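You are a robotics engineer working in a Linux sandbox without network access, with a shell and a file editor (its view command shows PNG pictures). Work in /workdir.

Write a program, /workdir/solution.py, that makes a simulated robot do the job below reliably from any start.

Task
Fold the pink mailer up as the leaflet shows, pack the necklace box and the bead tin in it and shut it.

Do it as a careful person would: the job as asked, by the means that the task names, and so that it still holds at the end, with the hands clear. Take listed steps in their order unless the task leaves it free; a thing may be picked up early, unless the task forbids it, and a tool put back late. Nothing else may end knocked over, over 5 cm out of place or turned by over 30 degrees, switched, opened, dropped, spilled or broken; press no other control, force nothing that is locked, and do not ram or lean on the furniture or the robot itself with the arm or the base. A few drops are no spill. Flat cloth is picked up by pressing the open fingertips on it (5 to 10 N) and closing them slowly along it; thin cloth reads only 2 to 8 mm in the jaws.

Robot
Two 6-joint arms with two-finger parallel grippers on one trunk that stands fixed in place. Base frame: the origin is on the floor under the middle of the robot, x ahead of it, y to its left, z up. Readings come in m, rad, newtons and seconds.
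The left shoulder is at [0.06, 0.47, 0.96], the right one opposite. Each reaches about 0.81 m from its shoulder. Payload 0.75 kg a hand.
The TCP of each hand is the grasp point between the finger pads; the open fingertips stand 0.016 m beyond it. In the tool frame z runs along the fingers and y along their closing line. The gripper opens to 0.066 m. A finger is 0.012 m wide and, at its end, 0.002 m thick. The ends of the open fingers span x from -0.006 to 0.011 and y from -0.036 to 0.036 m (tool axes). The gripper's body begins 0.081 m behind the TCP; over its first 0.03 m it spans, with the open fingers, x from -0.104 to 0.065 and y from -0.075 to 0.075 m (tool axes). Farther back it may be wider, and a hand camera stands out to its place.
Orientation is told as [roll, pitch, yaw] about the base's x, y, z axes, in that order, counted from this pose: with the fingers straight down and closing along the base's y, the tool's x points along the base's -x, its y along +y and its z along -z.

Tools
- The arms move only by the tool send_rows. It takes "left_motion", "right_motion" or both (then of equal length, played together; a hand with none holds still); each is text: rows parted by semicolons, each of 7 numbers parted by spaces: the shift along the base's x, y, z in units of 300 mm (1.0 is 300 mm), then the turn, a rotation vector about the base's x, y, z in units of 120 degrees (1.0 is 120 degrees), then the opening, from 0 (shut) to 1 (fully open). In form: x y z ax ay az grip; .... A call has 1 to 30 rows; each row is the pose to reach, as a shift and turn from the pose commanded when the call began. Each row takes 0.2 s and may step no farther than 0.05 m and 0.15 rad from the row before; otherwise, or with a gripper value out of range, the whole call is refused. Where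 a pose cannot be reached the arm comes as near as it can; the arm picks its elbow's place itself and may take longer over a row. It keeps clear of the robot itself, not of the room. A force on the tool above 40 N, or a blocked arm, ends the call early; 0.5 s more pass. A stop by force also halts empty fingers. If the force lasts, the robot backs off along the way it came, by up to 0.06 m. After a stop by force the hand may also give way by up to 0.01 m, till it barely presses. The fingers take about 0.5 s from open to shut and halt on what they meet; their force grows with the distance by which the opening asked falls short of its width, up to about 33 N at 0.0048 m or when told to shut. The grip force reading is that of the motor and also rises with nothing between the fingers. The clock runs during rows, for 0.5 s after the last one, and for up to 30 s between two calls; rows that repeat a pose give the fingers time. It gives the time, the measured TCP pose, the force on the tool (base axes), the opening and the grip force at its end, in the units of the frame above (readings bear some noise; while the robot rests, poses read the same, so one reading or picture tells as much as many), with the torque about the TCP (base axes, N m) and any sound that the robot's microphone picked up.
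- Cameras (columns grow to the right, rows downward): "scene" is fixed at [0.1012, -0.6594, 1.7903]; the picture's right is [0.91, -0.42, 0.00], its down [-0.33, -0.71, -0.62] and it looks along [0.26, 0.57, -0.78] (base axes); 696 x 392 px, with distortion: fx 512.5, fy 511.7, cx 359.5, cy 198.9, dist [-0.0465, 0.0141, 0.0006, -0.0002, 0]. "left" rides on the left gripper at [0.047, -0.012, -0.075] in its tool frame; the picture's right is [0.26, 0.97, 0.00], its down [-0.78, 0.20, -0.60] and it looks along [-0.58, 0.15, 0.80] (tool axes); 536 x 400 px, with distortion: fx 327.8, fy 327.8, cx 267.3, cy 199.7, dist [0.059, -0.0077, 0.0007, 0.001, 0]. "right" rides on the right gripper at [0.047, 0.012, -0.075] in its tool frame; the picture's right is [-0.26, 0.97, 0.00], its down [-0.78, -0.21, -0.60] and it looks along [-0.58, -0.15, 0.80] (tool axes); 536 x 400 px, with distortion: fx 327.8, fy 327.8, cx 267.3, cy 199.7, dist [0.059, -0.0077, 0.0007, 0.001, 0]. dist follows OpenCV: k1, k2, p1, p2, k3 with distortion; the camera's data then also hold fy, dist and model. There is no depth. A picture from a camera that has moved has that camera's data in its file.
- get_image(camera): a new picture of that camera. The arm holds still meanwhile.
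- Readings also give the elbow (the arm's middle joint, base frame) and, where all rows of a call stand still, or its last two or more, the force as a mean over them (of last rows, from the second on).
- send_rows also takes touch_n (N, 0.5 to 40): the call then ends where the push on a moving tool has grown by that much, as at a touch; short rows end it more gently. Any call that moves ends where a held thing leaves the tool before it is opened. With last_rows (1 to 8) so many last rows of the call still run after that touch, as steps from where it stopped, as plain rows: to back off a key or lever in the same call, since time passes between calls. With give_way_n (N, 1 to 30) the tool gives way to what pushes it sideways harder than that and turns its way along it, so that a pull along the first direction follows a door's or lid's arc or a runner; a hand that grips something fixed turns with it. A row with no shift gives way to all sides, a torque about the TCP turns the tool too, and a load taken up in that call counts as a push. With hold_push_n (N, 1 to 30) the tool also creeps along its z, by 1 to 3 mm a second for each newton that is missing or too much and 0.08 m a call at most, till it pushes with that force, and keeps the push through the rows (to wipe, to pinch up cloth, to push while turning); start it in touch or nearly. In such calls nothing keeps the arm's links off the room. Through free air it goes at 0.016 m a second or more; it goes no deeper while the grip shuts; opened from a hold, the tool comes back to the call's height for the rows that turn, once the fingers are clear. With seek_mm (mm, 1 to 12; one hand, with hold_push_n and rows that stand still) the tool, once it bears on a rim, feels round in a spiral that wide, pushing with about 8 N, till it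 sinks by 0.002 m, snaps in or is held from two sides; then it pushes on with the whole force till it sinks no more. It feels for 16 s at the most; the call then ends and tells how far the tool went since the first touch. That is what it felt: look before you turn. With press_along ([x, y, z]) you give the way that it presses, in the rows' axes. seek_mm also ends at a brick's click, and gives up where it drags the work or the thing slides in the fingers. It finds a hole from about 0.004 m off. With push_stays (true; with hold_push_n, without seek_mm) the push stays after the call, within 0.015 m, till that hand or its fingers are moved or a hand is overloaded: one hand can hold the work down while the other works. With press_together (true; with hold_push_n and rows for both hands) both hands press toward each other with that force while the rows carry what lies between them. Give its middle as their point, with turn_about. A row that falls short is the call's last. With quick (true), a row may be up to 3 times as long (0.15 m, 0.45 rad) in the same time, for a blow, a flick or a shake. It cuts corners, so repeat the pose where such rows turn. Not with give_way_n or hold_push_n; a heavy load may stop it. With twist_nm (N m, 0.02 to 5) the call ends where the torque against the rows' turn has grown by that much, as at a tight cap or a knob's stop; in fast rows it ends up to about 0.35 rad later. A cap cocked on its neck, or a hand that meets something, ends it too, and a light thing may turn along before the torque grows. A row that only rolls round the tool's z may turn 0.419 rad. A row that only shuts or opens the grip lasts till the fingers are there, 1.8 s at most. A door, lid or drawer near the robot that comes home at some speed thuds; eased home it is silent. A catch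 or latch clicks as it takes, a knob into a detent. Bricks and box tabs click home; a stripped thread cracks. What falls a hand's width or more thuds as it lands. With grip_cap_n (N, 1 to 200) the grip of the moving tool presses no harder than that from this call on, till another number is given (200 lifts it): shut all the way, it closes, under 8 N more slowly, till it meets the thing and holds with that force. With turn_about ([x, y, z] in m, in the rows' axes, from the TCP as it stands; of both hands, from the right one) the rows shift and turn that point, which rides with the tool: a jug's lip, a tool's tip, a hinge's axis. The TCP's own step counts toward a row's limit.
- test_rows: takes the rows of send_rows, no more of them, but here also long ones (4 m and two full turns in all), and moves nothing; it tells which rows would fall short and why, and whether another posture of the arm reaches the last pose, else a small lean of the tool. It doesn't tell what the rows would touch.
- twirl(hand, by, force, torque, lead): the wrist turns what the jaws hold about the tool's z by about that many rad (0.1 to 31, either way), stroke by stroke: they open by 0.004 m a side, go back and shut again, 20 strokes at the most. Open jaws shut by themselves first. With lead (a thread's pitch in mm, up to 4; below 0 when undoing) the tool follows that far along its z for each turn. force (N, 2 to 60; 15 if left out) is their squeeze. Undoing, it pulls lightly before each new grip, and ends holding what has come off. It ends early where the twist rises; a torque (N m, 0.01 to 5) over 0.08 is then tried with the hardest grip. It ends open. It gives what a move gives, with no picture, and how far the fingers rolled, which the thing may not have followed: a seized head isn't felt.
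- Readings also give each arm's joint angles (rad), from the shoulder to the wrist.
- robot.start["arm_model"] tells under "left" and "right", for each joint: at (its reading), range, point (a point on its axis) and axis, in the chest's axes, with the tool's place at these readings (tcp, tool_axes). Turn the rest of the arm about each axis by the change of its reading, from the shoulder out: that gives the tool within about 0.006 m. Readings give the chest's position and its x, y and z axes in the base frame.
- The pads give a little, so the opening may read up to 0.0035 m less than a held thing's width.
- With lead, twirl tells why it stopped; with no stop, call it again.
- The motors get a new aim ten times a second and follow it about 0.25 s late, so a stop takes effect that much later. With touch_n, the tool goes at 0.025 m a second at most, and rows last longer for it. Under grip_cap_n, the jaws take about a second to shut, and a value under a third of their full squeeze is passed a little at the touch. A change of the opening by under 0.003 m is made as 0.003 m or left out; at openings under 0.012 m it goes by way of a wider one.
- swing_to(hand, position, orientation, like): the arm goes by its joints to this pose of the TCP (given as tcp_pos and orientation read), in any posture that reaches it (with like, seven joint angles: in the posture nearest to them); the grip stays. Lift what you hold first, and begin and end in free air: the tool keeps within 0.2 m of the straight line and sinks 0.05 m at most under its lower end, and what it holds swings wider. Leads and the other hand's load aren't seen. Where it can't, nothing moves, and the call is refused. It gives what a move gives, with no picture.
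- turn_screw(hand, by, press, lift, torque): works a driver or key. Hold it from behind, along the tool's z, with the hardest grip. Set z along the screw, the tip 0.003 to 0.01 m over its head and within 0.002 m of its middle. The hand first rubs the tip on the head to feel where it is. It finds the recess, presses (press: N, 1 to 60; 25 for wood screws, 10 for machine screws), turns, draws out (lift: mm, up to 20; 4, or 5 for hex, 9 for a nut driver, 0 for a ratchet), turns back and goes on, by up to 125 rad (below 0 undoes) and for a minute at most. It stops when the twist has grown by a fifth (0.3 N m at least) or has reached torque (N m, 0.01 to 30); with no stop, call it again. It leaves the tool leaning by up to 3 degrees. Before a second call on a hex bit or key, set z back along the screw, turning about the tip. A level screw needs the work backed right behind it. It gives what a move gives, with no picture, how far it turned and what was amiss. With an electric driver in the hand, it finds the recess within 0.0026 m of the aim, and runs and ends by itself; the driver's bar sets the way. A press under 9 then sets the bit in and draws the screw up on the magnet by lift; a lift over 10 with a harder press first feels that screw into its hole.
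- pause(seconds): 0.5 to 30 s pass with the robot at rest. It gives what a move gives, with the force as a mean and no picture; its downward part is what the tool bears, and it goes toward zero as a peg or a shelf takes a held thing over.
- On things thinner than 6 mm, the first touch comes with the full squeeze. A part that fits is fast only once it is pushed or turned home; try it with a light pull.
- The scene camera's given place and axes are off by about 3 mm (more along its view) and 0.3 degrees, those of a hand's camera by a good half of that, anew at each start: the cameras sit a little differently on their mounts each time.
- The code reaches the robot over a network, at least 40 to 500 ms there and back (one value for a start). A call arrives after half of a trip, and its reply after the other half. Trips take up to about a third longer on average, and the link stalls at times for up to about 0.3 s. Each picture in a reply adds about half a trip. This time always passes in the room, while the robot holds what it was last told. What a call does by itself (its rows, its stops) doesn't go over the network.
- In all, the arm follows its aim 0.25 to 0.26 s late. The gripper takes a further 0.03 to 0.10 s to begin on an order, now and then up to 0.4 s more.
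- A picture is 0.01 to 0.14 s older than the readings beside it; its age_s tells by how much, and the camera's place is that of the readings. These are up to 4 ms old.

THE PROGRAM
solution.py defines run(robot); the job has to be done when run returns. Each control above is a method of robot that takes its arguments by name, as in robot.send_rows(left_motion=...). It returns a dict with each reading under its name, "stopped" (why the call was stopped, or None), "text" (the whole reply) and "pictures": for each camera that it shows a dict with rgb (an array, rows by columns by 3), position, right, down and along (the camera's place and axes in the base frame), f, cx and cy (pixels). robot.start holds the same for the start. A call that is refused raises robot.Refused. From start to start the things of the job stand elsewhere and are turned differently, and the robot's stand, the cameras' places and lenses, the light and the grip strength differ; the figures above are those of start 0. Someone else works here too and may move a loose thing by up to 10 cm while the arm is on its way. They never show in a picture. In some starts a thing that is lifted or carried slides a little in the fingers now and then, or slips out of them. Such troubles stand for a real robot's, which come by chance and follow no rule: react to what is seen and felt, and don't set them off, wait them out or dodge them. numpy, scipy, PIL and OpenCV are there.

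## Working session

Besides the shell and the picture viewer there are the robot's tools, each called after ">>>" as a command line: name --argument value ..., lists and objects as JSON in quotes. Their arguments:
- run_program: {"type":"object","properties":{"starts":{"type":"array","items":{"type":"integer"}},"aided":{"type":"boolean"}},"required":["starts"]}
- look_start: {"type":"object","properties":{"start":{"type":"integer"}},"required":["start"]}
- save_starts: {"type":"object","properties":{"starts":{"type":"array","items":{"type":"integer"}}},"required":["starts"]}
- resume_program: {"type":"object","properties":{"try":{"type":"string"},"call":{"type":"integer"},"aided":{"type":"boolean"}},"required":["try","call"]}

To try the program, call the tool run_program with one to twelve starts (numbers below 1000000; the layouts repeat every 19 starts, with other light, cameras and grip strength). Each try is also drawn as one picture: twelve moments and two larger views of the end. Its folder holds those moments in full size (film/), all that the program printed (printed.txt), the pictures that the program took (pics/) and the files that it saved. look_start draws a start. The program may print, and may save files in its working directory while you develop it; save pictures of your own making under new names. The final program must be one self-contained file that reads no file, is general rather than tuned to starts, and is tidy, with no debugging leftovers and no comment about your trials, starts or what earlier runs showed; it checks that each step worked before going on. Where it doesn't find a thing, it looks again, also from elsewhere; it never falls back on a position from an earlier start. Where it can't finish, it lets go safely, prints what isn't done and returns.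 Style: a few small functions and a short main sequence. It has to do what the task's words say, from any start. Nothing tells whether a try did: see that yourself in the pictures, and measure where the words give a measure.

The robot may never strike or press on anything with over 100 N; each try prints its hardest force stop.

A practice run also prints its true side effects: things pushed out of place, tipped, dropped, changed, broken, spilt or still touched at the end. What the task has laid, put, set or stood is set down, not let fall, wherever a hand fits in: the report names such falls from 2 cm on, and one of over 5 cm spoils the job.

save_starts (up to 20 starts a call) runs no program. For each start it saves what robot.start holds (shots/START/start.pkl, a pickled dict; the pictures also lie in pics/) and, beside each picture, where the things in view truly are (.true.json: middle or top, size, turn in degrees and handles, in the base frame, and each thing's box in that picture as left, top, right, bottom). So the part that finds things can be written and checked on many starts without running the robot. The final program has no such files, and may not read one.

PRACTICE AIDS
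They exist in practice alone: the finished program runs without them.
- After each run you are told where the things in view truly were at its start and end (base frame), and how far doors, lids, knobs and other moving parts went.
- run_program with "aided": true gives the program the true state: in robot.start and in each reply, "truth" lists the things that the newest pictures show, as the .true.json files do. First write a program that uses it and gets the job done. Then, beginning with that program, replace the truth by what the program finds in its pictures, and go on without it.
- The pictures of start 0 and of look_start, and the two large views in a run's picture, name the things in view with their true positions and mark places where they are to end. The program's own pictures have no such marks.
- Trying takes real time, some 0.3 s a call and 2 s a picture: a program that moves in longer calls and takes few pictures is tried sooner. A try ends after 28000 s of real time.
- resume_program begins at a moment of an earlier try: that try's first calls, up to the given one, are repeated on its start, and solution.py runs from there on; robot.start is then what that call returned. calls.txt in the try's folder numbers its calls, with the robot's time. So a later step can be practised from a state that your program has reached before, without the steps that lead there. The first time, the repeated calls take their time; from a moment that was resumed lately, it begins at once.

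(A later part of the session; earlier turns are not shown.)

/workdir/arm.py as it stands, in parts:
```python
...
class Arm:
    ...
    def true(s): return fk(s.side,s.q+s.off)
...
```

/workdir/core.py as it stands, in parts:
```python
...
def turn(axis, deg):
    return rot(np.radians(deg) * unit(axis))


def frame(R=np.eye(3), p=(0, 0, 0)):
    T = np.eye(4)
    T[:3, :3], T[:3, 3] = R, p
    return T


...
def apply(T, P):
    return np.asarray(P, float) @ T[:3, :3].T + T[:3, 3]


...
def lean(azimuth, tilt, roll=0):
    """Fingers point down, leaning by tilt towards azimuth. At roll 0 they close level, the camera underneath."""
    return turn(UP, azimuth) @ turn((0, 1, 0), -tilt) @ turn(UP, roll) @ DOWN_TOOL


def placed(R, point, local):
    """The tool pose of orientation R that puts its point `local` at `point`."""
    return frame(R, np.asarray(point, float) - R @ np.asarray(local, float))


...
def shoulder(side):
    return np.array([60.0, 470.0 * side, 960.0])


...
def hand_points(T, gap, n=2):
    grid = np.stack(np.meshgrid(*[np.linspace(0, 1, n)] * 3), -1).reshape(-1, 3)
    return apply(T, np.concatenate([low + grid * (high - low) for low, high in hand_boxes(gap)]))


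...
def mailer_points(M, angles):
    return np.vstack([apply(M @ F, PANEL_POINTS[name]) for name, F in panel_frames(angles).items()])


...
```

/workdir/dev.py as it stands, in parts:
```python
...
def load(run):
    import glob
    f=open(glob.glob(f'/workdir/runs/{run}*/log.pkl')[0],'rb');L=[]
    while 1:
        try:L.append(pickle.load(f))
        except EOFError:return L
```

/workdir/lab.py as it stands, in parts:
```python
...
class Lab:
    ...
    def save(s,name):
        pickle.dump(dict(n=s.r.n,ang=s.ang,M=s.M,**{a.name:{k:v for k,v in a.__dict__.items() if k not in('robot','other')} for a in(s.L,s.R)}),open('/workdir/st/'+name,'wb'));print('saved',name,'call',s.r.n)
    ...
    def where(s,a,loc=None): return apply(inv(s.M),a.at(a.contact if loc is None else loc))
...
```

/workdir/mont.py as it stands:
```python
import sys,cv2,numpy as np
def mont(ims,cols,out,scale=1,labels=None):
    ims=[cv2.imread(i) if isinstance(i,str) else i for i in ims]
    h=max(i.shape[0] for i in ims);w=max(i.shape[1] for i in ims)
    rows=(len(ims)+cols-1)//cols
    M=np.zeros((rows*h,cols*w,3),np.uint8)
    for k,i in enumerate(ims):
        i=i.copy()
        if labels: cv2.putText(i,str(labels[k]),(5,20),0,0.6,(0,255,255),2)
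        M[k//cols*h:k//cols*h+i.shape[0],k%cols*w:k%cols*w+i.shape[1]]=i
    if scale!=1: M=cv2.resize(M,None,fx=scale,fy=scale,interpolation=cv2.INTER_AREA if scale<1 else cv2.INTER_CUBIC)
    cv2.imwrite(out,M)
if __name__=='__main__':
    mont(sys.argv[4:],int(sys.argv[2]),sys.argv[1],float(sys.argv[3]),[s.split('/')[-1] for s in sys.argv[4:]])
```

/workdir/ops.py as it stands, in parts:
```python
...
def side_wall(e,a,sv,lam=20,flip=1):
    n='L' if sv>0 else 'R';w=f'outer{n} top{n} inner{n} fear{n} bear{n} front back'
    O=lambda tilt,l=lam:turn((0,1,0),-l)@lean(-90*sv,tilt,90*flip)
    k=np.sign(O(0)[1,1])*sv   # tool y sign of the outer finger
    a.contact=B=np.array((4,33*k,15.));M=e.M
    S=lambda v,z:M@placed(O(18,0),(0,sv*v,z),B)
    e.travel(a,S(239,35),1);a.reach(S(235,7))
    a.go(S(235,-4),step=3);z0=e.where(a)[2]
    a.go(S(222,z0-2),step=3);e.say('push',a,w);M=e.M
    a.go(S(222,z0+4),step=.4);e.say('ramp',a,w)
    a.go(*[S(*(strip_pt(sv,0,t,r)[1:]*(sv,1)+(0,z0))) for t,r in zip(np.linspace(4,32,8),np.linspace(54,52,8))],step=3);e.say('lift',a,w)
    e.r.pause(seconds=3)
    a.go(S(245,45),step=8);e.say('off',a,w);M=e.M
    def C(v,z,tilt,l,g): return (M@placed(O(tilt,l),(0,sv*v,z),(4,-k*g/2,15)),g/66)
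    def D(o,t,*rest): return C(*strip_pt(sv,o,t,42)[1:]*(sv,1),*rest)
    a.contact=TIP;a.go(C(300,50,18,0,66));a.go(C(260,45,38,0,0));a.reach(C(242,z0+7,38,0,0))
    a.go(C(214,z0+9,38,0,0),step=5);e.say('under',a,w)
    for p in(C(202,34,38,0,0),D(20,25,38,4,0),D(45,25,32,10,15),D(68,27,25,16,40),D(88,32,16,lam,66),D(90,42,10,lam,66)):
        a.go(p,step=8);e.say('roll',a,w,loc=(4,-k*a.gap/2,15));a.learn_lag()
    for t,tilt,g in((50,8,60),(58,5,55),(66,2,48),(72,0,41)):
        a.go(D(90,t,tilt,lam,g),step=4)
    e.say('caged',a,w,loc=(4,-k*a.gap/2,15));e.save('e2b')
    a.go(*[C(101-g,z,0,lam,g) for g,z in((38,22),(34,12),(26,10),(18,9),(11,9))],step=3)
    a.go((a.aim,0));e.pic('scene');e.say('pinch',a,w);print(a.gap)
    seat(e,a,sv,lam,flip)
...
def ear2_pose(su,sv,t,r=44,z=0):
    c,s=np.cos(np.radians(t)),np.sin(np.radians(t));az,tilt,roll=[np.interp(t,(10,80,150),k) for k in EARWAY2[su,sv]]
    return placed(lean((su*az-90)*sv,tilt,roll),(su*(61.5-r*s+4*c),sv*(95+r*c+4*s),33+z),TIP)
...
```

```bash
cd /workdir && sed -i "s/;e.save('e2b')//" ops.py && cat > solution.py <<'EOF'
import sys;sys.path.insert(0,'/workdir')
from ops import *
def run(robot):
    e=Lab(robot,'f1');L,R=e.L,e.R
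    side_wall(e,R,-1,29,-1);e.save('f2')
EOF
cat pics.py crop.py srch.py dev.py flatfit.py; ls runs | tail -5
```

```text
import sys,glob,cv2
from mont import mont
d=sorted(glob.glob('/workdir/runs/*'))[-1] if len(sys.argv)<2 or sys.argv[1]=='.' else glob.glob(f'/workdir/runs/{sys.argv[1]}*')[0]
P=[p for p in sorted(glob.glob(d+'/pics/*.png')) if '/000_' not in p]
if len(sys.argv)>2 and sys.argv[2]!='.': P=eval('P['+sys.argv[2]+']')
ims=[]
for p in P:
    im=cv2.imread(p)
    if 'scene' in p: im=cv2.resize(im[0:260,210:558],(536,400),interpolation=cv2.INTER_CUBIC)
    ims.append(im)
mont(ims,min(len(P),int(sys.argv[3]) if len(sys.argv)>3 else 3),'/workdir/v/a.png',float(sys.argv[4]) if len(sys.argv)>4 else 1,[p.split('/')[-1][:-4] for p in P])
import sys,glob,cv2
from mont import mont
d=sorted(glob.glob('/workdir/runs/*'))[-1];P=[p for p in sorted(glob.glob(d+'/pics/*_'+sys.argv[1]+'.png')) if '/000_' not in p]
x0,y0,x1,y1=map(int,sys.argv[2:6]);k=float(sys.argv[6])
mont([cv2.resize(cv2.imread(p)[y0:y1,x0:x1],None,fx=k,fy=k,interpolation=cv2.INTER_CUBIC) for p in P[-int(sys.argv[8]):]],int(sys.argv[7]),'/workdir/v/a.png',1,[p.split('/')[-1][:-4] for p in P[-int(sys.argv[8]):]])
from ops import *
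import itertools
def search(side,way,ang,Ms,azs=range(-180,180,15),tilts=(0,15,30,40,50,60),rolls=range(-180,180,30),skip=(),ok=None,gap=0,top=8,cap=25):
    F=panel_frames(ang);pts=np.vstack([apply(F[n],PANEL_POINTS[n]) for n in PANELS if n not in skip]);out=[]
    Ms=[frame(turn(UP,m[2]),(m[0],m[1],740)) for m in Ms]
    for az,tilt,roll in itertools.product(azs,tilts,rolls):
        if tilt==0 and az!=azs[0]: continue
        O=lean(az,tilt,roll)
        if ok and not ok(O): continue
        Ts=way(O);sl=min(slack(joints_for(side,M@T)) for M in Ms for T in Ts)
        if sl<.1: continue
        c=min(clearance(Ms[0]@T,apply(Ms[0],pts),gap) for T in Ts)
        out.append((round(min(c,cap)+30*min(sl,.4),1),int(c),round(float(sl),2),az,tilt,roll))
    out.sort(reverse=True);print([o[1:] for o in out[:top]])
"""Recording wrapper: logs every call and reply of a try."""
import pickle,numpy as np
class Rec:
    def __init__(s,robot,n0=0):
        s.r=robot;s.start=robot.start;s.Refused=robot.Refused;s.n=n0;s.f=open('log.pkl','wb');s.last=robot.start
        pickle.dump(('start',{},robot.start),s.f)
    def __getattr__(s,name):
        def call(**kw):
            s.n+=1
            r=getattr(s.r,name)(**kw);s.last=r
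            pickle.dump((name,kw,r),s.f);s.f.flush();return r
        return call
def load(run):
    import glob
    f=open(glob.glob(f'/workdir/runs/{run}*/log.pkl')[0],'rb');L=[]
    while 1:
        try:L.append(pickle.load(f))
        except EOFError:return L
from card import *
from scipy.ndimage import map_coordinates,gaussian_filter
def outline_pts(step=4):
    S=4;M=np.zeros((500*S,500*S),'u1');o=np.array([150,250])
    for n in PAN: cv2.fillPoly(M,[((np.array(PAN[n][3])+o)*S*16).astype('i4')],255,shift=4)
    for s in SLOTS: cv2.fillPoly(M,[((np.array(s)+o)*S*16).astype('i4')],0,shift=4)
    P=[];N=[];I=[]
    for k,poly in enumerate([PAN[n][3] for n in PAN]+SLOTS):
        poly=np.array(poly,float)
        for e,(a,b) in enumerate(zip(poly,np.roll(poly,-1,0))):
            L=np.linalg.norm(b-a);n=max(1,int(L/step));nn=np.array([b[1]-a[1],a[0]-b[0]])/L
            for t in (np.arange(n)+.5)/n:
                p=a+t*(b-a);g=lambda q:M[int((q[1]+o[1])*S),int((q[0]+o[0])*S)]>0
                for sg in(1,-1):
                    if g(p-sg*nn*1.5) and not g(p+sg*nn*1.5) and not g(p+sg*nn*3.5): P.append(p);N.append(sg*nn);I.append((k,e))
    return P3(P,TH/2),np.c_[np.array(N),np.zeros(len(N))],np.array(I)
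OP,ON,OI=outline_pts()
def pinkness(rgb):
    f=gaussian_filter(rgb.astype('f4'),(.7,.7,0));return f[...,2]*1.0-f[...,1]*.85+f[...,0]*.2
def finger_mask(c,gap,TC):
    m=np.zeros(c['rgb'].shape[:2],'u1')
    for s in(1,-1):
        for pts in ([(11,-2,16),(11,4,16),(-3,-2,16),(-3,4,16),(23,3,-42),(23,31,-42),(-27,0,-42),(-27,31,-42)],[(23,3,-38),(23,32,-38),(31,3,-52),(31,32,-52),(-27,0,-42),(-27,31,-42),(-30,3,-75),(10,3,-70),(10,32,-65)]):
            P=np.array(pts,float);P[:,1]=s*(P[:,1]+gap*500);p=pix({**c,'dist':[0]*5},ap(inv(TC),P/1e3))
            cv2.fillConvexPoly(m,cv2.convexHull(np.clip(p,-5000,5000).astype('i4')),1)
    return cv2.dilate(m,np.ones((9,9),'u1'))>0
def fit(c,CM,mask,ranges=(45,30,20,12,8,5,3,3)):
    I=pinkness(c['rgb']);H,W=I.shape
    for rg in ranges:
        X=ap(CM,OP);p=pix(c,X);t=pix(c,ap(CM,OP+.001*np.cross(ON,[0,0,1])))-p;n=np.c_[t[:,1],-t[:,0]];n/=np.linalg.norm(n,axis=1)[:,None]+1e-9
        n*=np.sign(((pix(c,ap(CM,OP+.001*ON))-p)*n).sum(1))[:,None]
        s=np.arange(-rg-2,rg+2.1,.5);q=p[:,None]+n[:,None]*s[None,:,None]
        v=map_coordinates(I,[q[...,1],q[...,0]],order=1,mode='nearest');bad=map_coordinates(mask.astype('u1'),[q[...,1],q[...,0]],order=0,cval=1)>0
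        g=v[:,:-4]-v[:,4:];g[bad[:,:-4]|bad[:,4:]]=0;s=s[2:-2]
        k=(g*(1-.3*np.abs(s)/rg)).argmax(1);k=np.clip(k,1,len(s)-2);i=np.arange(len(k));a,b,cc=g[i,k-1],g[i,k],g[i,k+1]
        d=s[k]+.5*np.clip((a-cc)/(2*(a-2*b+cc)-1e-6),-1,1);ok=(b>14)&(X[:,2]>.03)&~bad[:,bad.shape[1]//2]
        if ok.sum()<20: return CM,None
        J=np.stack([((pix(c,X+(np.eye(3)[j]*1e-5 if j<3 else np.cross(np.eye(3)[j-3]*1e-5,X)))-p)*n).sum(1)/1e-5 for j in range(6)],1)[ok];d=d[ok];x=np.zeros(6)
        for sc in (rg/2,rg/3,rg/4,rg/5,rg/5):
            w=1/(1+((d-J@x)/sc)**2)**2;A=J.T@(J*w[:,None])/sc**2
            x=np.linalg.solve(A+np.diag([1/.002**2]*3+[1/.02**2]*3),J.T@(w*d)/sc**2)
        CM=T_of(rv(x[3:]),x[:3])@CM
    r=d-J@x
    return CM,dict(n=int((np.abs(r)<1).sum()),tot=int(ok.sum()),r=r,ok=ok,sd=np.sqrt(np.diag(np.linalg.inv(A+1e-6*np.eye(6)))),scale=((pix(c,ap(CM,OP+.001*ON))-p)*n).sum(1)[ok])
if __name__=='__main__':
    import pickle,dev,sys
    from mont import mont
    res=[];ims=[]
    for run in sys.argv[1:]:
        o=pickle.load(open(f'runs/{run}/cal.pkl','rb'));st=dev.load(run)[0][2]
        m=st['truth'][0];M=T_of(rv([0,0,np.radians(m['yaw']+90)]),[*m['centre'][:2],.7414])
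        for h,cmd,r,c in o:
            TC=inv(T_of(rpy2R(st[h+'_orientation']),st[h+'_tcp_pos']))@camT(st['pictures'][h])
            mask=finger_mask(c,r[h+'_finger_gap'],TC);CM,info=fit(c,inv(camT(c))@M,mask)
            Tr=camT(c)@inv(TC);Tt=M@inv(CM)@inv(TC)
            if info and info['n']>60: print(h,info['n'],info['tot'],(Tt[:3,3]-Tr[:3,3]).round(4)*1e3,np.degrees(logR(Tt[:3,:3]@Tr[:3,:3].T)).round(1),(info['sd'][:3]*1e3).round(1));res.append((run,h,cmd,r,Tr,Tt,info))
            im=draw(c,CM,{},1);im[mask]//=2;ims.append(im)
    mont(ims[:8]+ims[22:26],4,'v/a.png',.9);pickle.dump(res,open('res.pkl','wb'))
039_start10
040_start10
041_start10
042_start10
043_start10
```

>>> resume_program --try "043_start10" --call 308 --aided true

```text
start 10: the program ran to its end; ended at 730 s after 42 calls; force stops 0; side effects: order box left side is still touched; order box left inner is still touched; order box right front ear is still touched; picture: runs/044_start10/film.png
truly, at the start (base frame, m): pink mailer middle [0.315, 0.112, 0.741], turned -89.0 degrees; necklace box middle [0.33, -0.316, 0.758], turned 129.0 degrees; pink mailer inside top [0.319, 0.112, 0.743], turned -89.0 degrees; bead tin middle [0.415, -0.257, 0.757], turned -55.0 degrees; pink mailer front wall middle [0.222, 0.11, 0.741], turned to 0.0 degrees (shut 90.0, open 0.0); pink mailer right outer wall middle [0.317, -0.018, 0.741], turned to 0.0 degrees (shut 90.0, open 0.0); pink mailer right front ear middle [0.226, -0.012, 0.741], turned to -0.0 degrees (shut 90.0, open 0.0); pink mailer right wall top middle [0.318, -0.052, 0.741], turned to 0.0 degrees (shut 90.0, open 0.0); pink mailer right inner wall middle [0.319, -0.087, 0.741], turned to 0.0 degrees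 (shut 90.0, open 0.0); pink mailer back wall middle [0.408, 0.114, 0.741], turned to -0.0 degrees (shut 90.0, open 0.0); pink mailer right back ear middle [0.409, -0.008, 0.741], turned to 0.0 degrees (shut 90.0, open 0.0); blue bead board middle [0.362, -0.294, 0.744], turned 125.0 degrees; pink mailer left front ear middle [0.22, 0.233, 0.741], turned to -0.0 degrees (shut 90.0, open 0.0); pink mailer left outer wall middle [0.312, 0.242, 0.741], turned to 0.0 degrees (shut 90.0, open 0.0); pink mailer left back ear middle [0.404, 0.237, 0.741], turned to 0.0 degrees (shut 90.0, open 0.0); pink mailer left wall top middle [0.311, 0.277, 0.741], turned to 0.0 degrees (shut 90.0, open 0.0)
truly, at the end (base frame, m): pink mailer middle [0.398, 0.128, 0.741], turned -95.0 degrees; necklace box middle [0.33, -0.316, 0.758], turned 129.0 degrees; pink mailer inside top [0.402, 0.127, 0.743], turned -95.0 degrees; bead tin middle [0.415, -0.257, 0.757], turned -55.0 degrees; pink mailer left inner wall middle [0.407, 0.219, 0.774], turned to 99.0 degrees (shut 90.0, open 0.0); pink mailer left outer wall middle [0.407, 0.226, 0.773], turned to 90.0 degrees (shut 90.0, open 0.0); pink mailer left wall top middle [0.407, 0.222, 0.805], turned to 81.4 degrees (shut 90.0, open 0.0); pink mailer left back ear middle [0.442, 0.219, 0.773], turned to 89.6 degrees (shut 90.0, open 0.0); pink mailer left front ear middle [0.373, 0.226, 0.772], turned to 89.6 degrees (shut 90.0, open 0.0); pink mailer right back ear middle [0.425, 0.019, 0.772], turned to 66.4 degrees (shut 90.0, open 0.0); pink mailer right front ear middle [0.347, 0.019, 0.772], turned to 48.3 degrees (shut 90.0, open 0.0); pink mailer right outer wall middle [0.386, -0.002, 0.742], turned to 0.5 degrees (shut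 90.0, open 0.0); pink mailer right wall top middle [0.383, -0.036, 0.742], turned to 4.2 degrees (shut 90.0, open 0.0); pink mailer right inner wall middle [0.38, -0.064, 0.761], turned to 32.5 degrees (shut 90.0, open 0.0); pink mailer front wall middle [0.337, 0.134, 0.773], turned to 90.3 degrees (shut 90.0, open 0.0); pink mailer left lid wing middle [0.474, 0.232, 0.865], turned to 0.0 degrees (shut 90.0, open 0.0)
truly, parts that move: pink mailer front wall turns from 90 (shut) to 0 (open) degrees: 0 at the start, 0 to 91.2 on the way, 90.3 at the end; pink mailer right outer wall turns from 90 (shut) to 0 (open) degrees: 0 at the start, -0.1 to 15.5 on the way, 0.5 at the end; pink mailer right front ear turns from 90 (shut) to 0 (open) degrees: -0 at the start, -4.9 to 126.6 on the way, 48.3 at the end; pink mailer right wall top turns from 90 (shut) to 0 (open) degrees: 0 at the start, -0.1 to 17.6 on the way, 4.2 at the end; pink mailer right inner wall turns from 90 (shut) to 0 (open) degrees: 0 at the start, 0 to 67.3 on the way, 32.5 at the end; pink mailer back wall turns from 90 (shut) to 0 (open) degrees: -0 at the start, -0 to 88.4 on the way, 88.3 at the end; pink mailer right back ear turns from 90 (shut) to 0 (open) degrees: 0 at the start, -9.8 to 125.7 on the way, 66.4 at the end; pink mailer left front ear turns from 90 (shut) to 0 (open) degrees: -0 at the start, -0 to 90 on the way, 89.6 at the end
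push #318 [   3.1 -231.2    0.7] e [ 3. -9.  2.] M399,126,-5,0 outerR:-0 topR:0 innerR:0 fearR:75 bearR:74 front:88? back:88 
ramp #319 [   4.1 -229.4    2.9] e [ 4. -7. -2.] M399,126,-5,0 outerR:1 topR:0 innerR:0 fearR:75 bearR:74 front:88? back:88 
lift #320 [   2.9 -198.1   55.9] e [ 8. -5.  4.] M401,128,-4,0 outerR:-0 topR:14 innerR:47 fearR:75 bearR:74 front:88? back:88? 
off #322 [  -7.  -247.7   45.3] e [-1. -1.  0.] M401,128,-4,0 outerR:-0 topR:5 innerR:24 fearR:75 bearR:74? front:88 back:88 
under #329 [   2.  -217.5    7.5] e [ 2. -4. -2.] M401,128,-4,0 outerR:-0 topR:5 innerR:25 fearR:75? bearR:74 front:88 back:88 
roll #330 [   2.2 -203.5   33. ] e [ 2. -2. -1.] M401,128,-4,0 outerR:7 topR:9 innerR:33 fearR:75? bearR:74 front:88 back:88 
roll #331 [   2.4 -181.6   63.8] e [ 2. -4. -3.] M401,128,-4,1 outerR:16 topR:14 innerR:42 fearR:75 bearR:74 front:88? back:88 
roll #332 [  -5.2 -144.4   90.7] e [-5. -2. -4.] M401,128,-4,1 outerR:14 topR:18 innerR:67 fearR:75 bearR:74 front:88? back:88? 
roll #333 [ -9.  -99.8  94.5] e [-9.  0. -8.] M401,128,-4,0 outerR:0 topR:4 innerR:32 fearR:75 bearR:74 front:88? back:88? 
roll #334 [-10.2 -64.5  81.6] e [-10.  -4.  -8.] M401,128,-4,0 outerR:0 topR:4 innerR:32? fearR:75 bearR:74 front:88? back:88 
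roll #335 [ -9.3 -53.5  69. ] e [-8. -1. -5.] M401,128,-4,0 outerR:0 topR:4 innerR:32? fearR:75 bearR:74 front:88? back:88 
caged #339 [  1.9 -61.1  41.2] e [2. 5. 8.] M400,128,-4,0 outerR:0 topR:4 innerR:32? fearR:81 bearR:74 front:91 back:88 
pinch #342 [ 11.  -89.2  33.2] e [10.  6. 24.] M400,128,-4,0 outerR:0 topR:4 innerR:32 fearR:93 bearR:74 front:91? back:88 
0.0
seat #349 [  6.1 -88.3  20.1] e [ 2.  6. 12.] M398,128,-5,0 outerR:0 topR:4 innerR:32 front:90 back:88 
saved f2 call 350
```

```bash
cd /workdir && cat top.py; python3 -c "
import json,glob
f=sorted(glob.glob('shots/13/pics/*scene*.true.json'))[0]
d=json.load(open(f))
for t in (d if isinstance(d,list) else d['things']): 
    if 'mailer' not in t['name']: print(t)
"; python3 top.py 2>&1 | tail -3
```

```text
from rect import *
from mont import mont
out=[]
for s in range(19):
    d=pickle.load(open(f'shots/{s}/start.pkl','rb'));cam=d['pictures']['scene']
    x,y=np.meshgrid(np.arange(.95,.1,-.0028),np.arange(.65,-.5,-.0028),indexing='ij')
    p=proj(cam,np.stack([x,y,0*x+.742],-1)).astype('f4');im=cv2.remap(cam['rgb'][...,::-1].copy(),p[...,0],p[...,1],cv2.INTER_LINEAR)
    f=lambda x,y:(int((.65-y)/.0028),int((.95-x)/.0028))
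    for x in (.2,.4,.6,.8): cv2.line(im,f(x,.65),f(x,-.5),(0,255,0))
    for y in (.4,.2,0,-.2): cv2.line(im,f(.1,y),f(.95,y),(0,255,0) if y else (0,0,255))
    cv2.circle(im,f(.06,-.47),int(.7/.0028),(255,0,0))
    T={}
    for c in ('scene','left','right'):
        for t in json.load(open(f'shots/{s}/pics/000_{c}.true.json'))['things']: T[t['name']]=t
    for n in('blue bead board','necklace box','bead tin'):
        if n in T:
            t=T[n];b=cv2.boxPoints((t['centre'][:2],t['size'][:2],t['yaw']));cv2.polylines(im,[np.array([f(*q) for q in b])],True,(0,255,255))
    out.append(im)
mont(out,5,'v/a.png',1,list(range(19)))
{'name': 'necklace box', 'centre': [0.443, -0.03, 0.758], 'size': [0.05, 0.095, 0.02], 'yaw': -57.0, 'tilt': 0, 'foot_top_z': [0.748, 0.768]}
{'name': 'bead tin', 'centre': [0.352, -0.08, 0.757], 'size': [0.052, 0.052, 0.018], 'yaw': 119.0, 'tilt': 0, 'foot_top_z': [0.748, 0.766], 'box': [393, 265, 410, 281]}
```

View /workdir/v/a.png

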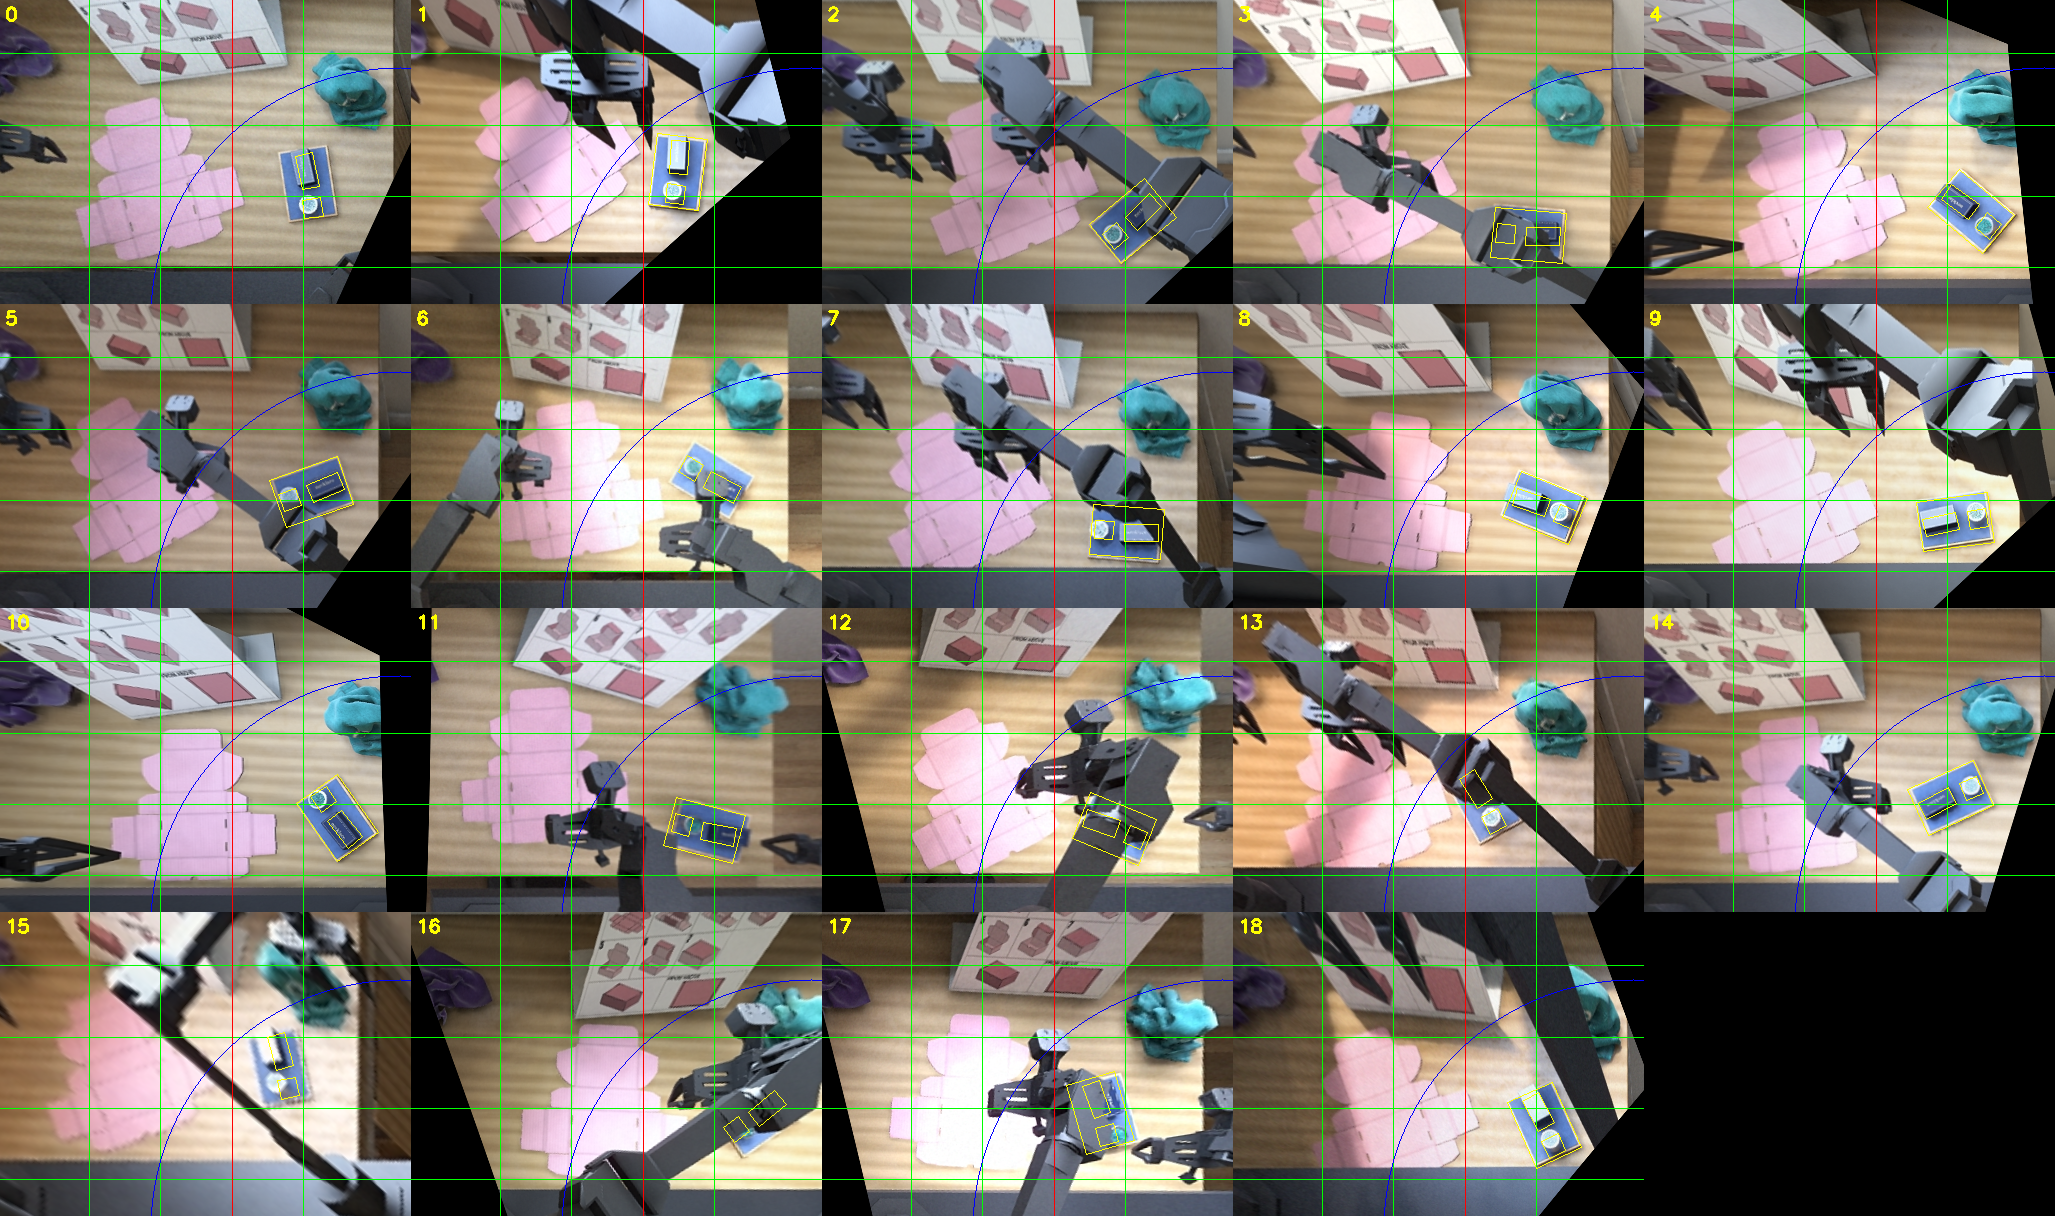

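```bash
cd /workdir && cat > lay.py <<'EOF'
import json,numpy as np
def layout(s):
    T={}
    for c in ('scene','left','right'):
        for t in json.load(open(f'/workdir/shots/{s}/pics/000_{c}.true.json'))['things']: T[t['name']]=t
    if s==13: T['blue bead board']=dict(centre=[.41,-.048,.744],size=[.14,.2,.008],yaw=-60)
    return T
if __name__=='__main__':
  for s in range(19):
    T=layout(s);print(s,[(n[:5],(np.array(T[n]['centre'][:2])*1e3).astype(int).tolist(),T[n]['yaw']) for n in T if 'mailer' not in n])
  print(T['blue bead board'])
EOF
python3 lay.py; grep -n "lift\|off\|under\|roll\|caged\|pinch" runs/041*/printed.txt | cut -c1-170
```

```text
0 [('neckl', [470, -211], -78.0), ('bead ', [367, -226], 98.0)]
1 [('neckl', [509, -102], -93.0), ('bead ', [406, -91], 83.0), ('blue ', [469, -98], -97.0)]
2 [('neckl', [356, -250], -136.0), ('bead ', [289, -171], 40.0), ('blue ', [331, -220], -140.0)]
3 [('neckl', [288, -218], 179.0), ('bead ', [296, -114], -5.0), ('blue ', [291, -178], 175.0)]
4 [('neckl', [384, -235], -36.0), ('bead ', [317, -315], 140.0), ('blue ', [358, -266], -40.0)]
5 [('neckl', [436, -261], -157.0), ('bead ', [401, -162], 19.0), ('blue ', [423, -223], -161.0)]
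6 [('neckl', [436, -223], 153.0), ('bead ', [489, -134], -31.0)]
7 [('neckl', [309, -244], 180.0), ('bead ', [317, -140], -4.0), ('blue ', [312, -204], 176.0)]
8 [('neckl', [394, -185], -18.0), ('bead ', [355, -282], 158.0), ('blue ', [379, -223], -22.0)]
9 [('neckl', [333, -182], 12.0), ('bead ', [348, -285], -172.0), ('blue ', [339, -222], 8.0)]
10 [('neckl', [330, -316], 129.0), ('bead ', [415, -257], -55.0), ('blue ', [362, -294], 125.0)]
11 [('neckl', [316, -211], 169.0), ('bead ', [343, -110], -15.0), ('blue ', [327, -172], 165.0)]
12 [('neckl', [347, -132], -18.0), ('bead ', [307, -228], 158.0), ('blue ', [331, -169], -22.0)]
13 [('neckl', [443, -30], -57.0), ('bead ', [352, -80], 119.0), ('blue ', [410, -48], -60)]
14 [('neckl', [402, -172], 28.0), ('bead ', [445, -267], -156.0), ('blue ', [419, -209], 24.0)]
15 [('neckl', [559, -135], -74.0), ('bead ', [457, -157], 102.0)]
16 [('neckl', [400, -348], -141.0), ('bead ', [341, -262], 35.0)]
17 [('neckl', [425, -119], -70.0), ('bead ', [325, -148], 106.0), ('blue ', [387, -130], -74.0)]
18 [('neckl', [390, -205], -62.0), ('bead ', [295, -248], 114.0), ('blue ', [353, -222], -66.0)]
{'name': 'blue bead board', 'centre': [0.353, -0.222, 0.744], 'size': [0.14, 0.2, 0.008], 'yaw': -66.0, 'tilt': 0, 'foot_top_z': [0.74, 0.748], 'box': [82, -5, 310, 168]}
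8:pinch #246 [-0.1 96.9 17.7] e [4. 2. 7.] M403,126,-4,0 outerL:90 topL:70 innerL:110 fearL:90 bearL:90 front:86 back:86 
```

```bash
cd /workdir && cat > plan.py <<'EOF'
from ops import *
from lay import layout
def slacks(side,T):
    "vectorised slack of poses (...,4,4)"
    w=T[...,:3,3]-T[...,:3,2]*HAND-shoulder(side);waist=np.arctan2(w[...,1],w[...,0])
    c=((w*w).sum(-1)-UPPER_LEN**2-FOREARM**2)/(2*UPPER_LEN*FOREARM);bend=np.arccos(np.clip(c,-1,1))
    lift=np.arctan2(np.hypot(w[...,0],w[...,1]),w[...,2])-UPPER_SKEW-np.arctan2(FOREARM*np.sin(bend),UPPER_LEN+FOREARM*np.cos(bend));el=bend+UPPER_SKEW
    A=Rotation.from_euler('ZY',np.stack([waist,lift+el],-1).reshape(-1,2)).as_matrix().reshape(*waist.shape,3,3)
    W=np.swapaxes(A,-1,-2)@T[...,:3,:3]
    q=np.stack([-side*waist,lift,el-np.maximum(c-1,0)*5,-side*np.arctan2(W[...,1,2],W[...,0,2]),np.arccos(np.clip(W[...,2,2],-1,1)),-side*np.arctan2(W[...,2,1],-W[...,2,0])],-1)
    return np.minimum(q-Q_LOW,Q_HIGH-q).min(-1)
def board(s):
    T=layout(s);b,t=[np.array(T[n]['centre'][:2])*1e3 for n in('necklace box','bead tin')]
    if 'blue bead board' in T: c=np.array(T['blue bead board']['centre'][:2])*1e3
    else: c=.61*b+.39*t
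    return frame(turn(UP,T['bead tin']['yaw']),[*c,TABLE])
def board_dist(B,P):
    d=np.abs(apply(inv(B),P)[...,:2])-(70,100);return np.linalg.norm(np.maximum(d,0),axis=-1)+np.minimum(d.max(-1),0)
G=np.array([(x,y,a) for x in range(260,470,15) for y in range(60,340,15) for a in range(-45,61,7)])
MS=np.array([frame(turn(UP,a),(x,y,TABLE)) for x,y,a in G])
def ap(Ms,P): return np.einsum('nij,pj->npi',Ms[:,:3,:3],P)+Ms[:,None,:3,3]
def keep(Ms,Ts,gap=66):
    P=np.vstack([hand_points(T,gap) for T in Ts]);Q=ap(Ms,P);return np.maximum(Q[...,0]-178,Q[...,2]-839).min(1)
def feas(side,Ts): return slacks(side,MS[:,None]@np.array(Ts)[None]).min(1)
if __name__=='__main__':
    sv=-1
    def mir(T): D=np.diag([1,-1,1,1.]);return D@T@D
    ears=[mir(ear2_pose(su,1,t)) for su in(1,-1) for t in(-5,40,80,120,150)]
    nud=[placed(lean(90,40,6),(u,-v,z),TIP) for u in(-30,30) for v,z in((132,1),(180,35))]
    def side(flip,lam,part):
        O=lambda tilt,l:turn((0,1,0),-l)@lean(-90*sv,tilt,90*flip)
        W=[(235,0,18,0),(214,9,38,0),(150,40,38,0),(100,60,38,0)] if part==0 else [(100,60,38,0),(64,80,16,lam),(60,40,0,lam),(95,10,0,lam)]
        return [placed(O(t,l),(0,sv*v,z),TIP) for v,z,t,l in W]
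    Lh=np.max([feas(1,[placed(turn((0,1,0),-24)@lean(-90,0,90),(0,95,10),TIP)])],0)
    f=dict(ears=feas(-1,ears),nud=feas(-1,nud),pry=np.max([feas(-1,side(fl,0,0)) for fl in(1,-1)],0),roll=np.max([feas(-1,side(fl,lam,1)) for fl in(1,-1) for lam in(20,30,40)],0),L=Lh)
    ang=dict(front=90,back=90,outerL=90,topL=90,innerL=90)
    foot=mailer_points(np.eye(4),ang);foot=foot[foot[:,2]<10];foot=np.vstack([foot[foot[:,1]<-90][::3],[(0,-245,0),(-62,98,0)]]);Q=ap(MS,foot)
    for s in range(19):
        d=board_dist(board(s),Q).min(1);ok=(d>12)&(Q[...,0].min(1)>195)
        out=[]
        for names in(('ears','nud','pry','L'),('ears','nud','pry','roll','L')):
            sc=np.where(ok,np.min([f[n] for n in names],0),-9);i=sc.argmax();out.append((G[i].tolist(),round(sc[i],2),int((sc>.1).sum())))
        print(s,out)
EOF
time python3 plan.py
```

```text
0 [([320, 195, -10], np.float64(0.04), 0), ([290, 90, 18], np.float64(0.02), 0)]
1 [([320, 195, -10], np.float64(0.04), 0), ([275, 75, 4], np.float64(-0.05), 0)]
2 [([305, 75, 32], np.float64(0.06), 0), ([305, 75, 32], np.float64(0.06), 0)]
3 [([320, 195, -10], np.float64(0.04), 0), ([380, 60, 25], np.float64(-0.04), 0)]
4 [([320, 195, -10], np.float64(0.04), 0), ([305, 90, 32], np.float64(0.02), 0)]
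5 [([320, 195, -10], np.float64(0.04), 0), ([275, 105, 11], np.float64(-0.05), 0)]
6 [([320, 195, -10], np.float64(0.04), 0), ([290, 90, 18], np.float64(0.02), 0)]
7 [([320, 195, -10], np.float64(0.04), 0), ([395, 75, 18], np.float64(-0.07), 0)]
8 [([320, 195, -10], np.float64(0.04), 0), ([335, 135, -17], np.float64(-0.08), 0)]
9 [([320, 195, -10], np.float64(0.04), 0), ([425, 60, 18], np.float64(-0.08), 0)]
10 [([305, 60, 25], np.float64(0.1), 2), ([305, 60, 25], np.float64(0.1), 2)]
11 [([320, 195, -10], np.float64(0.04), 0), ([290, 195, 11], np.float64(-0.12), 0)]
12 [([320, 195, -10], np.float64(0.04), 0), ([305, 195, 11], np.float64(-0.14), 0)]
13 [([275, 240, -3], np.float64(0.0), 0), ([275, 240, 11], np.float64(-0.98), 0)]
14 [([320, 195, -10], np.float64(0.04), 0), ([275, 105, 4], np.float64(-0.06), 0)]
15 [([320, 195, -10], np.float64(0.04), 0), ([305, 75, 11], np.float64(0.02), 0)]
16 [([305, 60, 25], np.float64(0.1), 2), ([305, 60, 25], np.float64(0.1), 2)]
17 [([320, 195, -10], np.float64(0.04), 0), ([275, 195, 4], np.float64(-0.1), 0)]
18 [([320, 195, -10], np.float64(0.04), 0), ([305, 105, 32], np.float64(-0.03), 0)]
real	0m2.928s
user	0m1.724s
sys	0m0.266s
```

```bash
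cd /workdir && cat > t.py <<'EOF'
from plan import *
sv=-1
nud=np.max([feas(-1,[placed(lean(90,t,r),(u,-v,z),TIP) for u in(-30,30) for v,z in((132,1),(180,35))]) for t in(30,40,50) for r in (6,)],0)
def side(flip,lam,part):
    O=lambda tilt,l:turn((0,1,0),-l)@lean(-90*sv,tilt,90*flip)
    W=[(235,0,18,0),(214,9,38,0),(150,40,38,0),(100,60,38,0)] if part==0 else [(100,60,38,0),(64,80,16,lam),(60,40,0,lam),(95,10,0,lam)]
    return [placed(O(t,l),(0,sv*v,z),TIP) for v,z,t,l in W]
Lh=feas(1,[placed(turn((0,1,0),-24)@lean(-90,0,90),(0,95,10),TIP)])
f=dict(nud=nud,pry=np.max([feas(-1,side(fl,0,0)) for fl in(1,-1)],0),roll=np.max([feas(-1,side(fl,lam,1)[1:]) for fl in(1,-1) for lam in(20,30,40)],0),L=Lh)
ang=dict(front=90,back=90,outerL=90,topL=90,innerL=90)
foot=mailer_points(np.eye(4),ang);foot=foot[foot[:,2]<10];foot=np.vstack([foot[foot[:,1]<-90][::3],[(0,-245,0),(-62,98,0)]]);Q=ap(MS,foot)
Q2=ap(MS,np.array([(u,v,0) for u in(-62,0,62) for v in(-135,-98,98)]))
for s in range(19):
    d=board_dist(board(s),Q).min(1);ok=(d>12)&(Q[...,0].min(1)>195)
    d=board_dist(board(s),Q2).min(1);ok2=(d>12)&(Q2[...,0].min(1)>195)
    out=[]
    for names,o in((('nud','pry','L'),ok),(('nud','pry','roll','L'),ok),(('roll','L'),ok2)):
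        sc=np.where(o,np.min([f[n] for n in names],0),-9);i=sc.argmax();out.append((G[i].tolist(),round(float(sc[i]),2),int((sc>.1).sum())))
    print(s,out)
EOF
time python3 t.py
```

```text
0 [([290, 105, 11], 0.42, 538), ([290, 90, 18], 0.39, 186), ([275, 60, 4], 0.46, 936)]
1 [([275, 90, 4], 0.31, 167), ([275, 90, 4], 0.31, 38), ([275, 60, 4], 0.46, 348)]
2 [([290, 150, 11], 0.34, 453), ([425, 75, 4], 0.28, 137), ([275, 60, 4], 0.46, 931)]
3 [([455, 60, -3], 0.32, 284), ([440, 60, 4], 0.28, 47), ([275, 90, 11], 0.41, 809)]
4 [([290, 90, 11], 0.43, 589), ([275, 90, 11], 0.41, 232), ([275, 60, 4], 0.46, 936)]
5 [([275, 105, 11], 0.4, 429), ([275, 105, 11], 0.38, 110), ([275, 60, 4], 0.46, 936)]
6 [([290, 75, 11], 0.44, 443), ([290, 75, 11], 0.43, 156), ([275, 60, 4], 0.46, 857)]
7 [([275, 150, 11], 0.37, 343), ([290, 150, 18], 0.26, 55), ([275, 60, 4], 0.46, 936)]
8 [([275, 135, 11], 0.39, 373), ([275, 120, 4], 0.29, 64), ([275, 60, 4], 0.46, 936)]
9 [([275, 135, 11], 0.39, 396), ([290, 135, 18], 0.3, 83), ([275, 60, 4], 0.46, 936)]
10 [([305, 60, 11], 0.46, 733), ([290, 75, 11], 0.43, 368), ([275, 60, 4], 0.46, 936)]
11 [([275, 195, 11], 0.28, 184), ([305, 180, 18], 0.14, 2), ([275, 90, 11], 0.41, 727)]
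12 [([275, 210, 4], 0.25, 164), ([335, 180, 18], 0.09, 0), ([290, 90, 18], 0.41, 692)]
13 [([275, 240, 4], 0.23, 53), ([275, 240, 11], -0.98, 0), ([305, 150, 32], 0.27, 63)]
14 [([290, 120, 11], 0.4, 364), ([275, 120, 11], 0.34, 75), ([275, 60, 4], 0.46, 922)]
15 [([305, 60, 11], 0.46, 427), ([290, 75, 11], 0.43, 142), ([275, 60, 4], 0.46, 869)]
16 [([305, 60, 11], 0.46, 765), ([290, 75, 11], 0.43, 399), ([275, 60, 4], 0.46, 936)]
17 [([275, 180, 11], 0.31, 160), ([275, 180, 11], 0.11, 1), ([275, 75, 4], 0.44, 509)]
18 [([290, 105, 11], 0.42, 449), ([275, 105, 11], 0.38, 121), ([275, 60, 4], 0.46, 936)]
real	0m2.023s
user	0m1.790s
sys	0m0.203s
```

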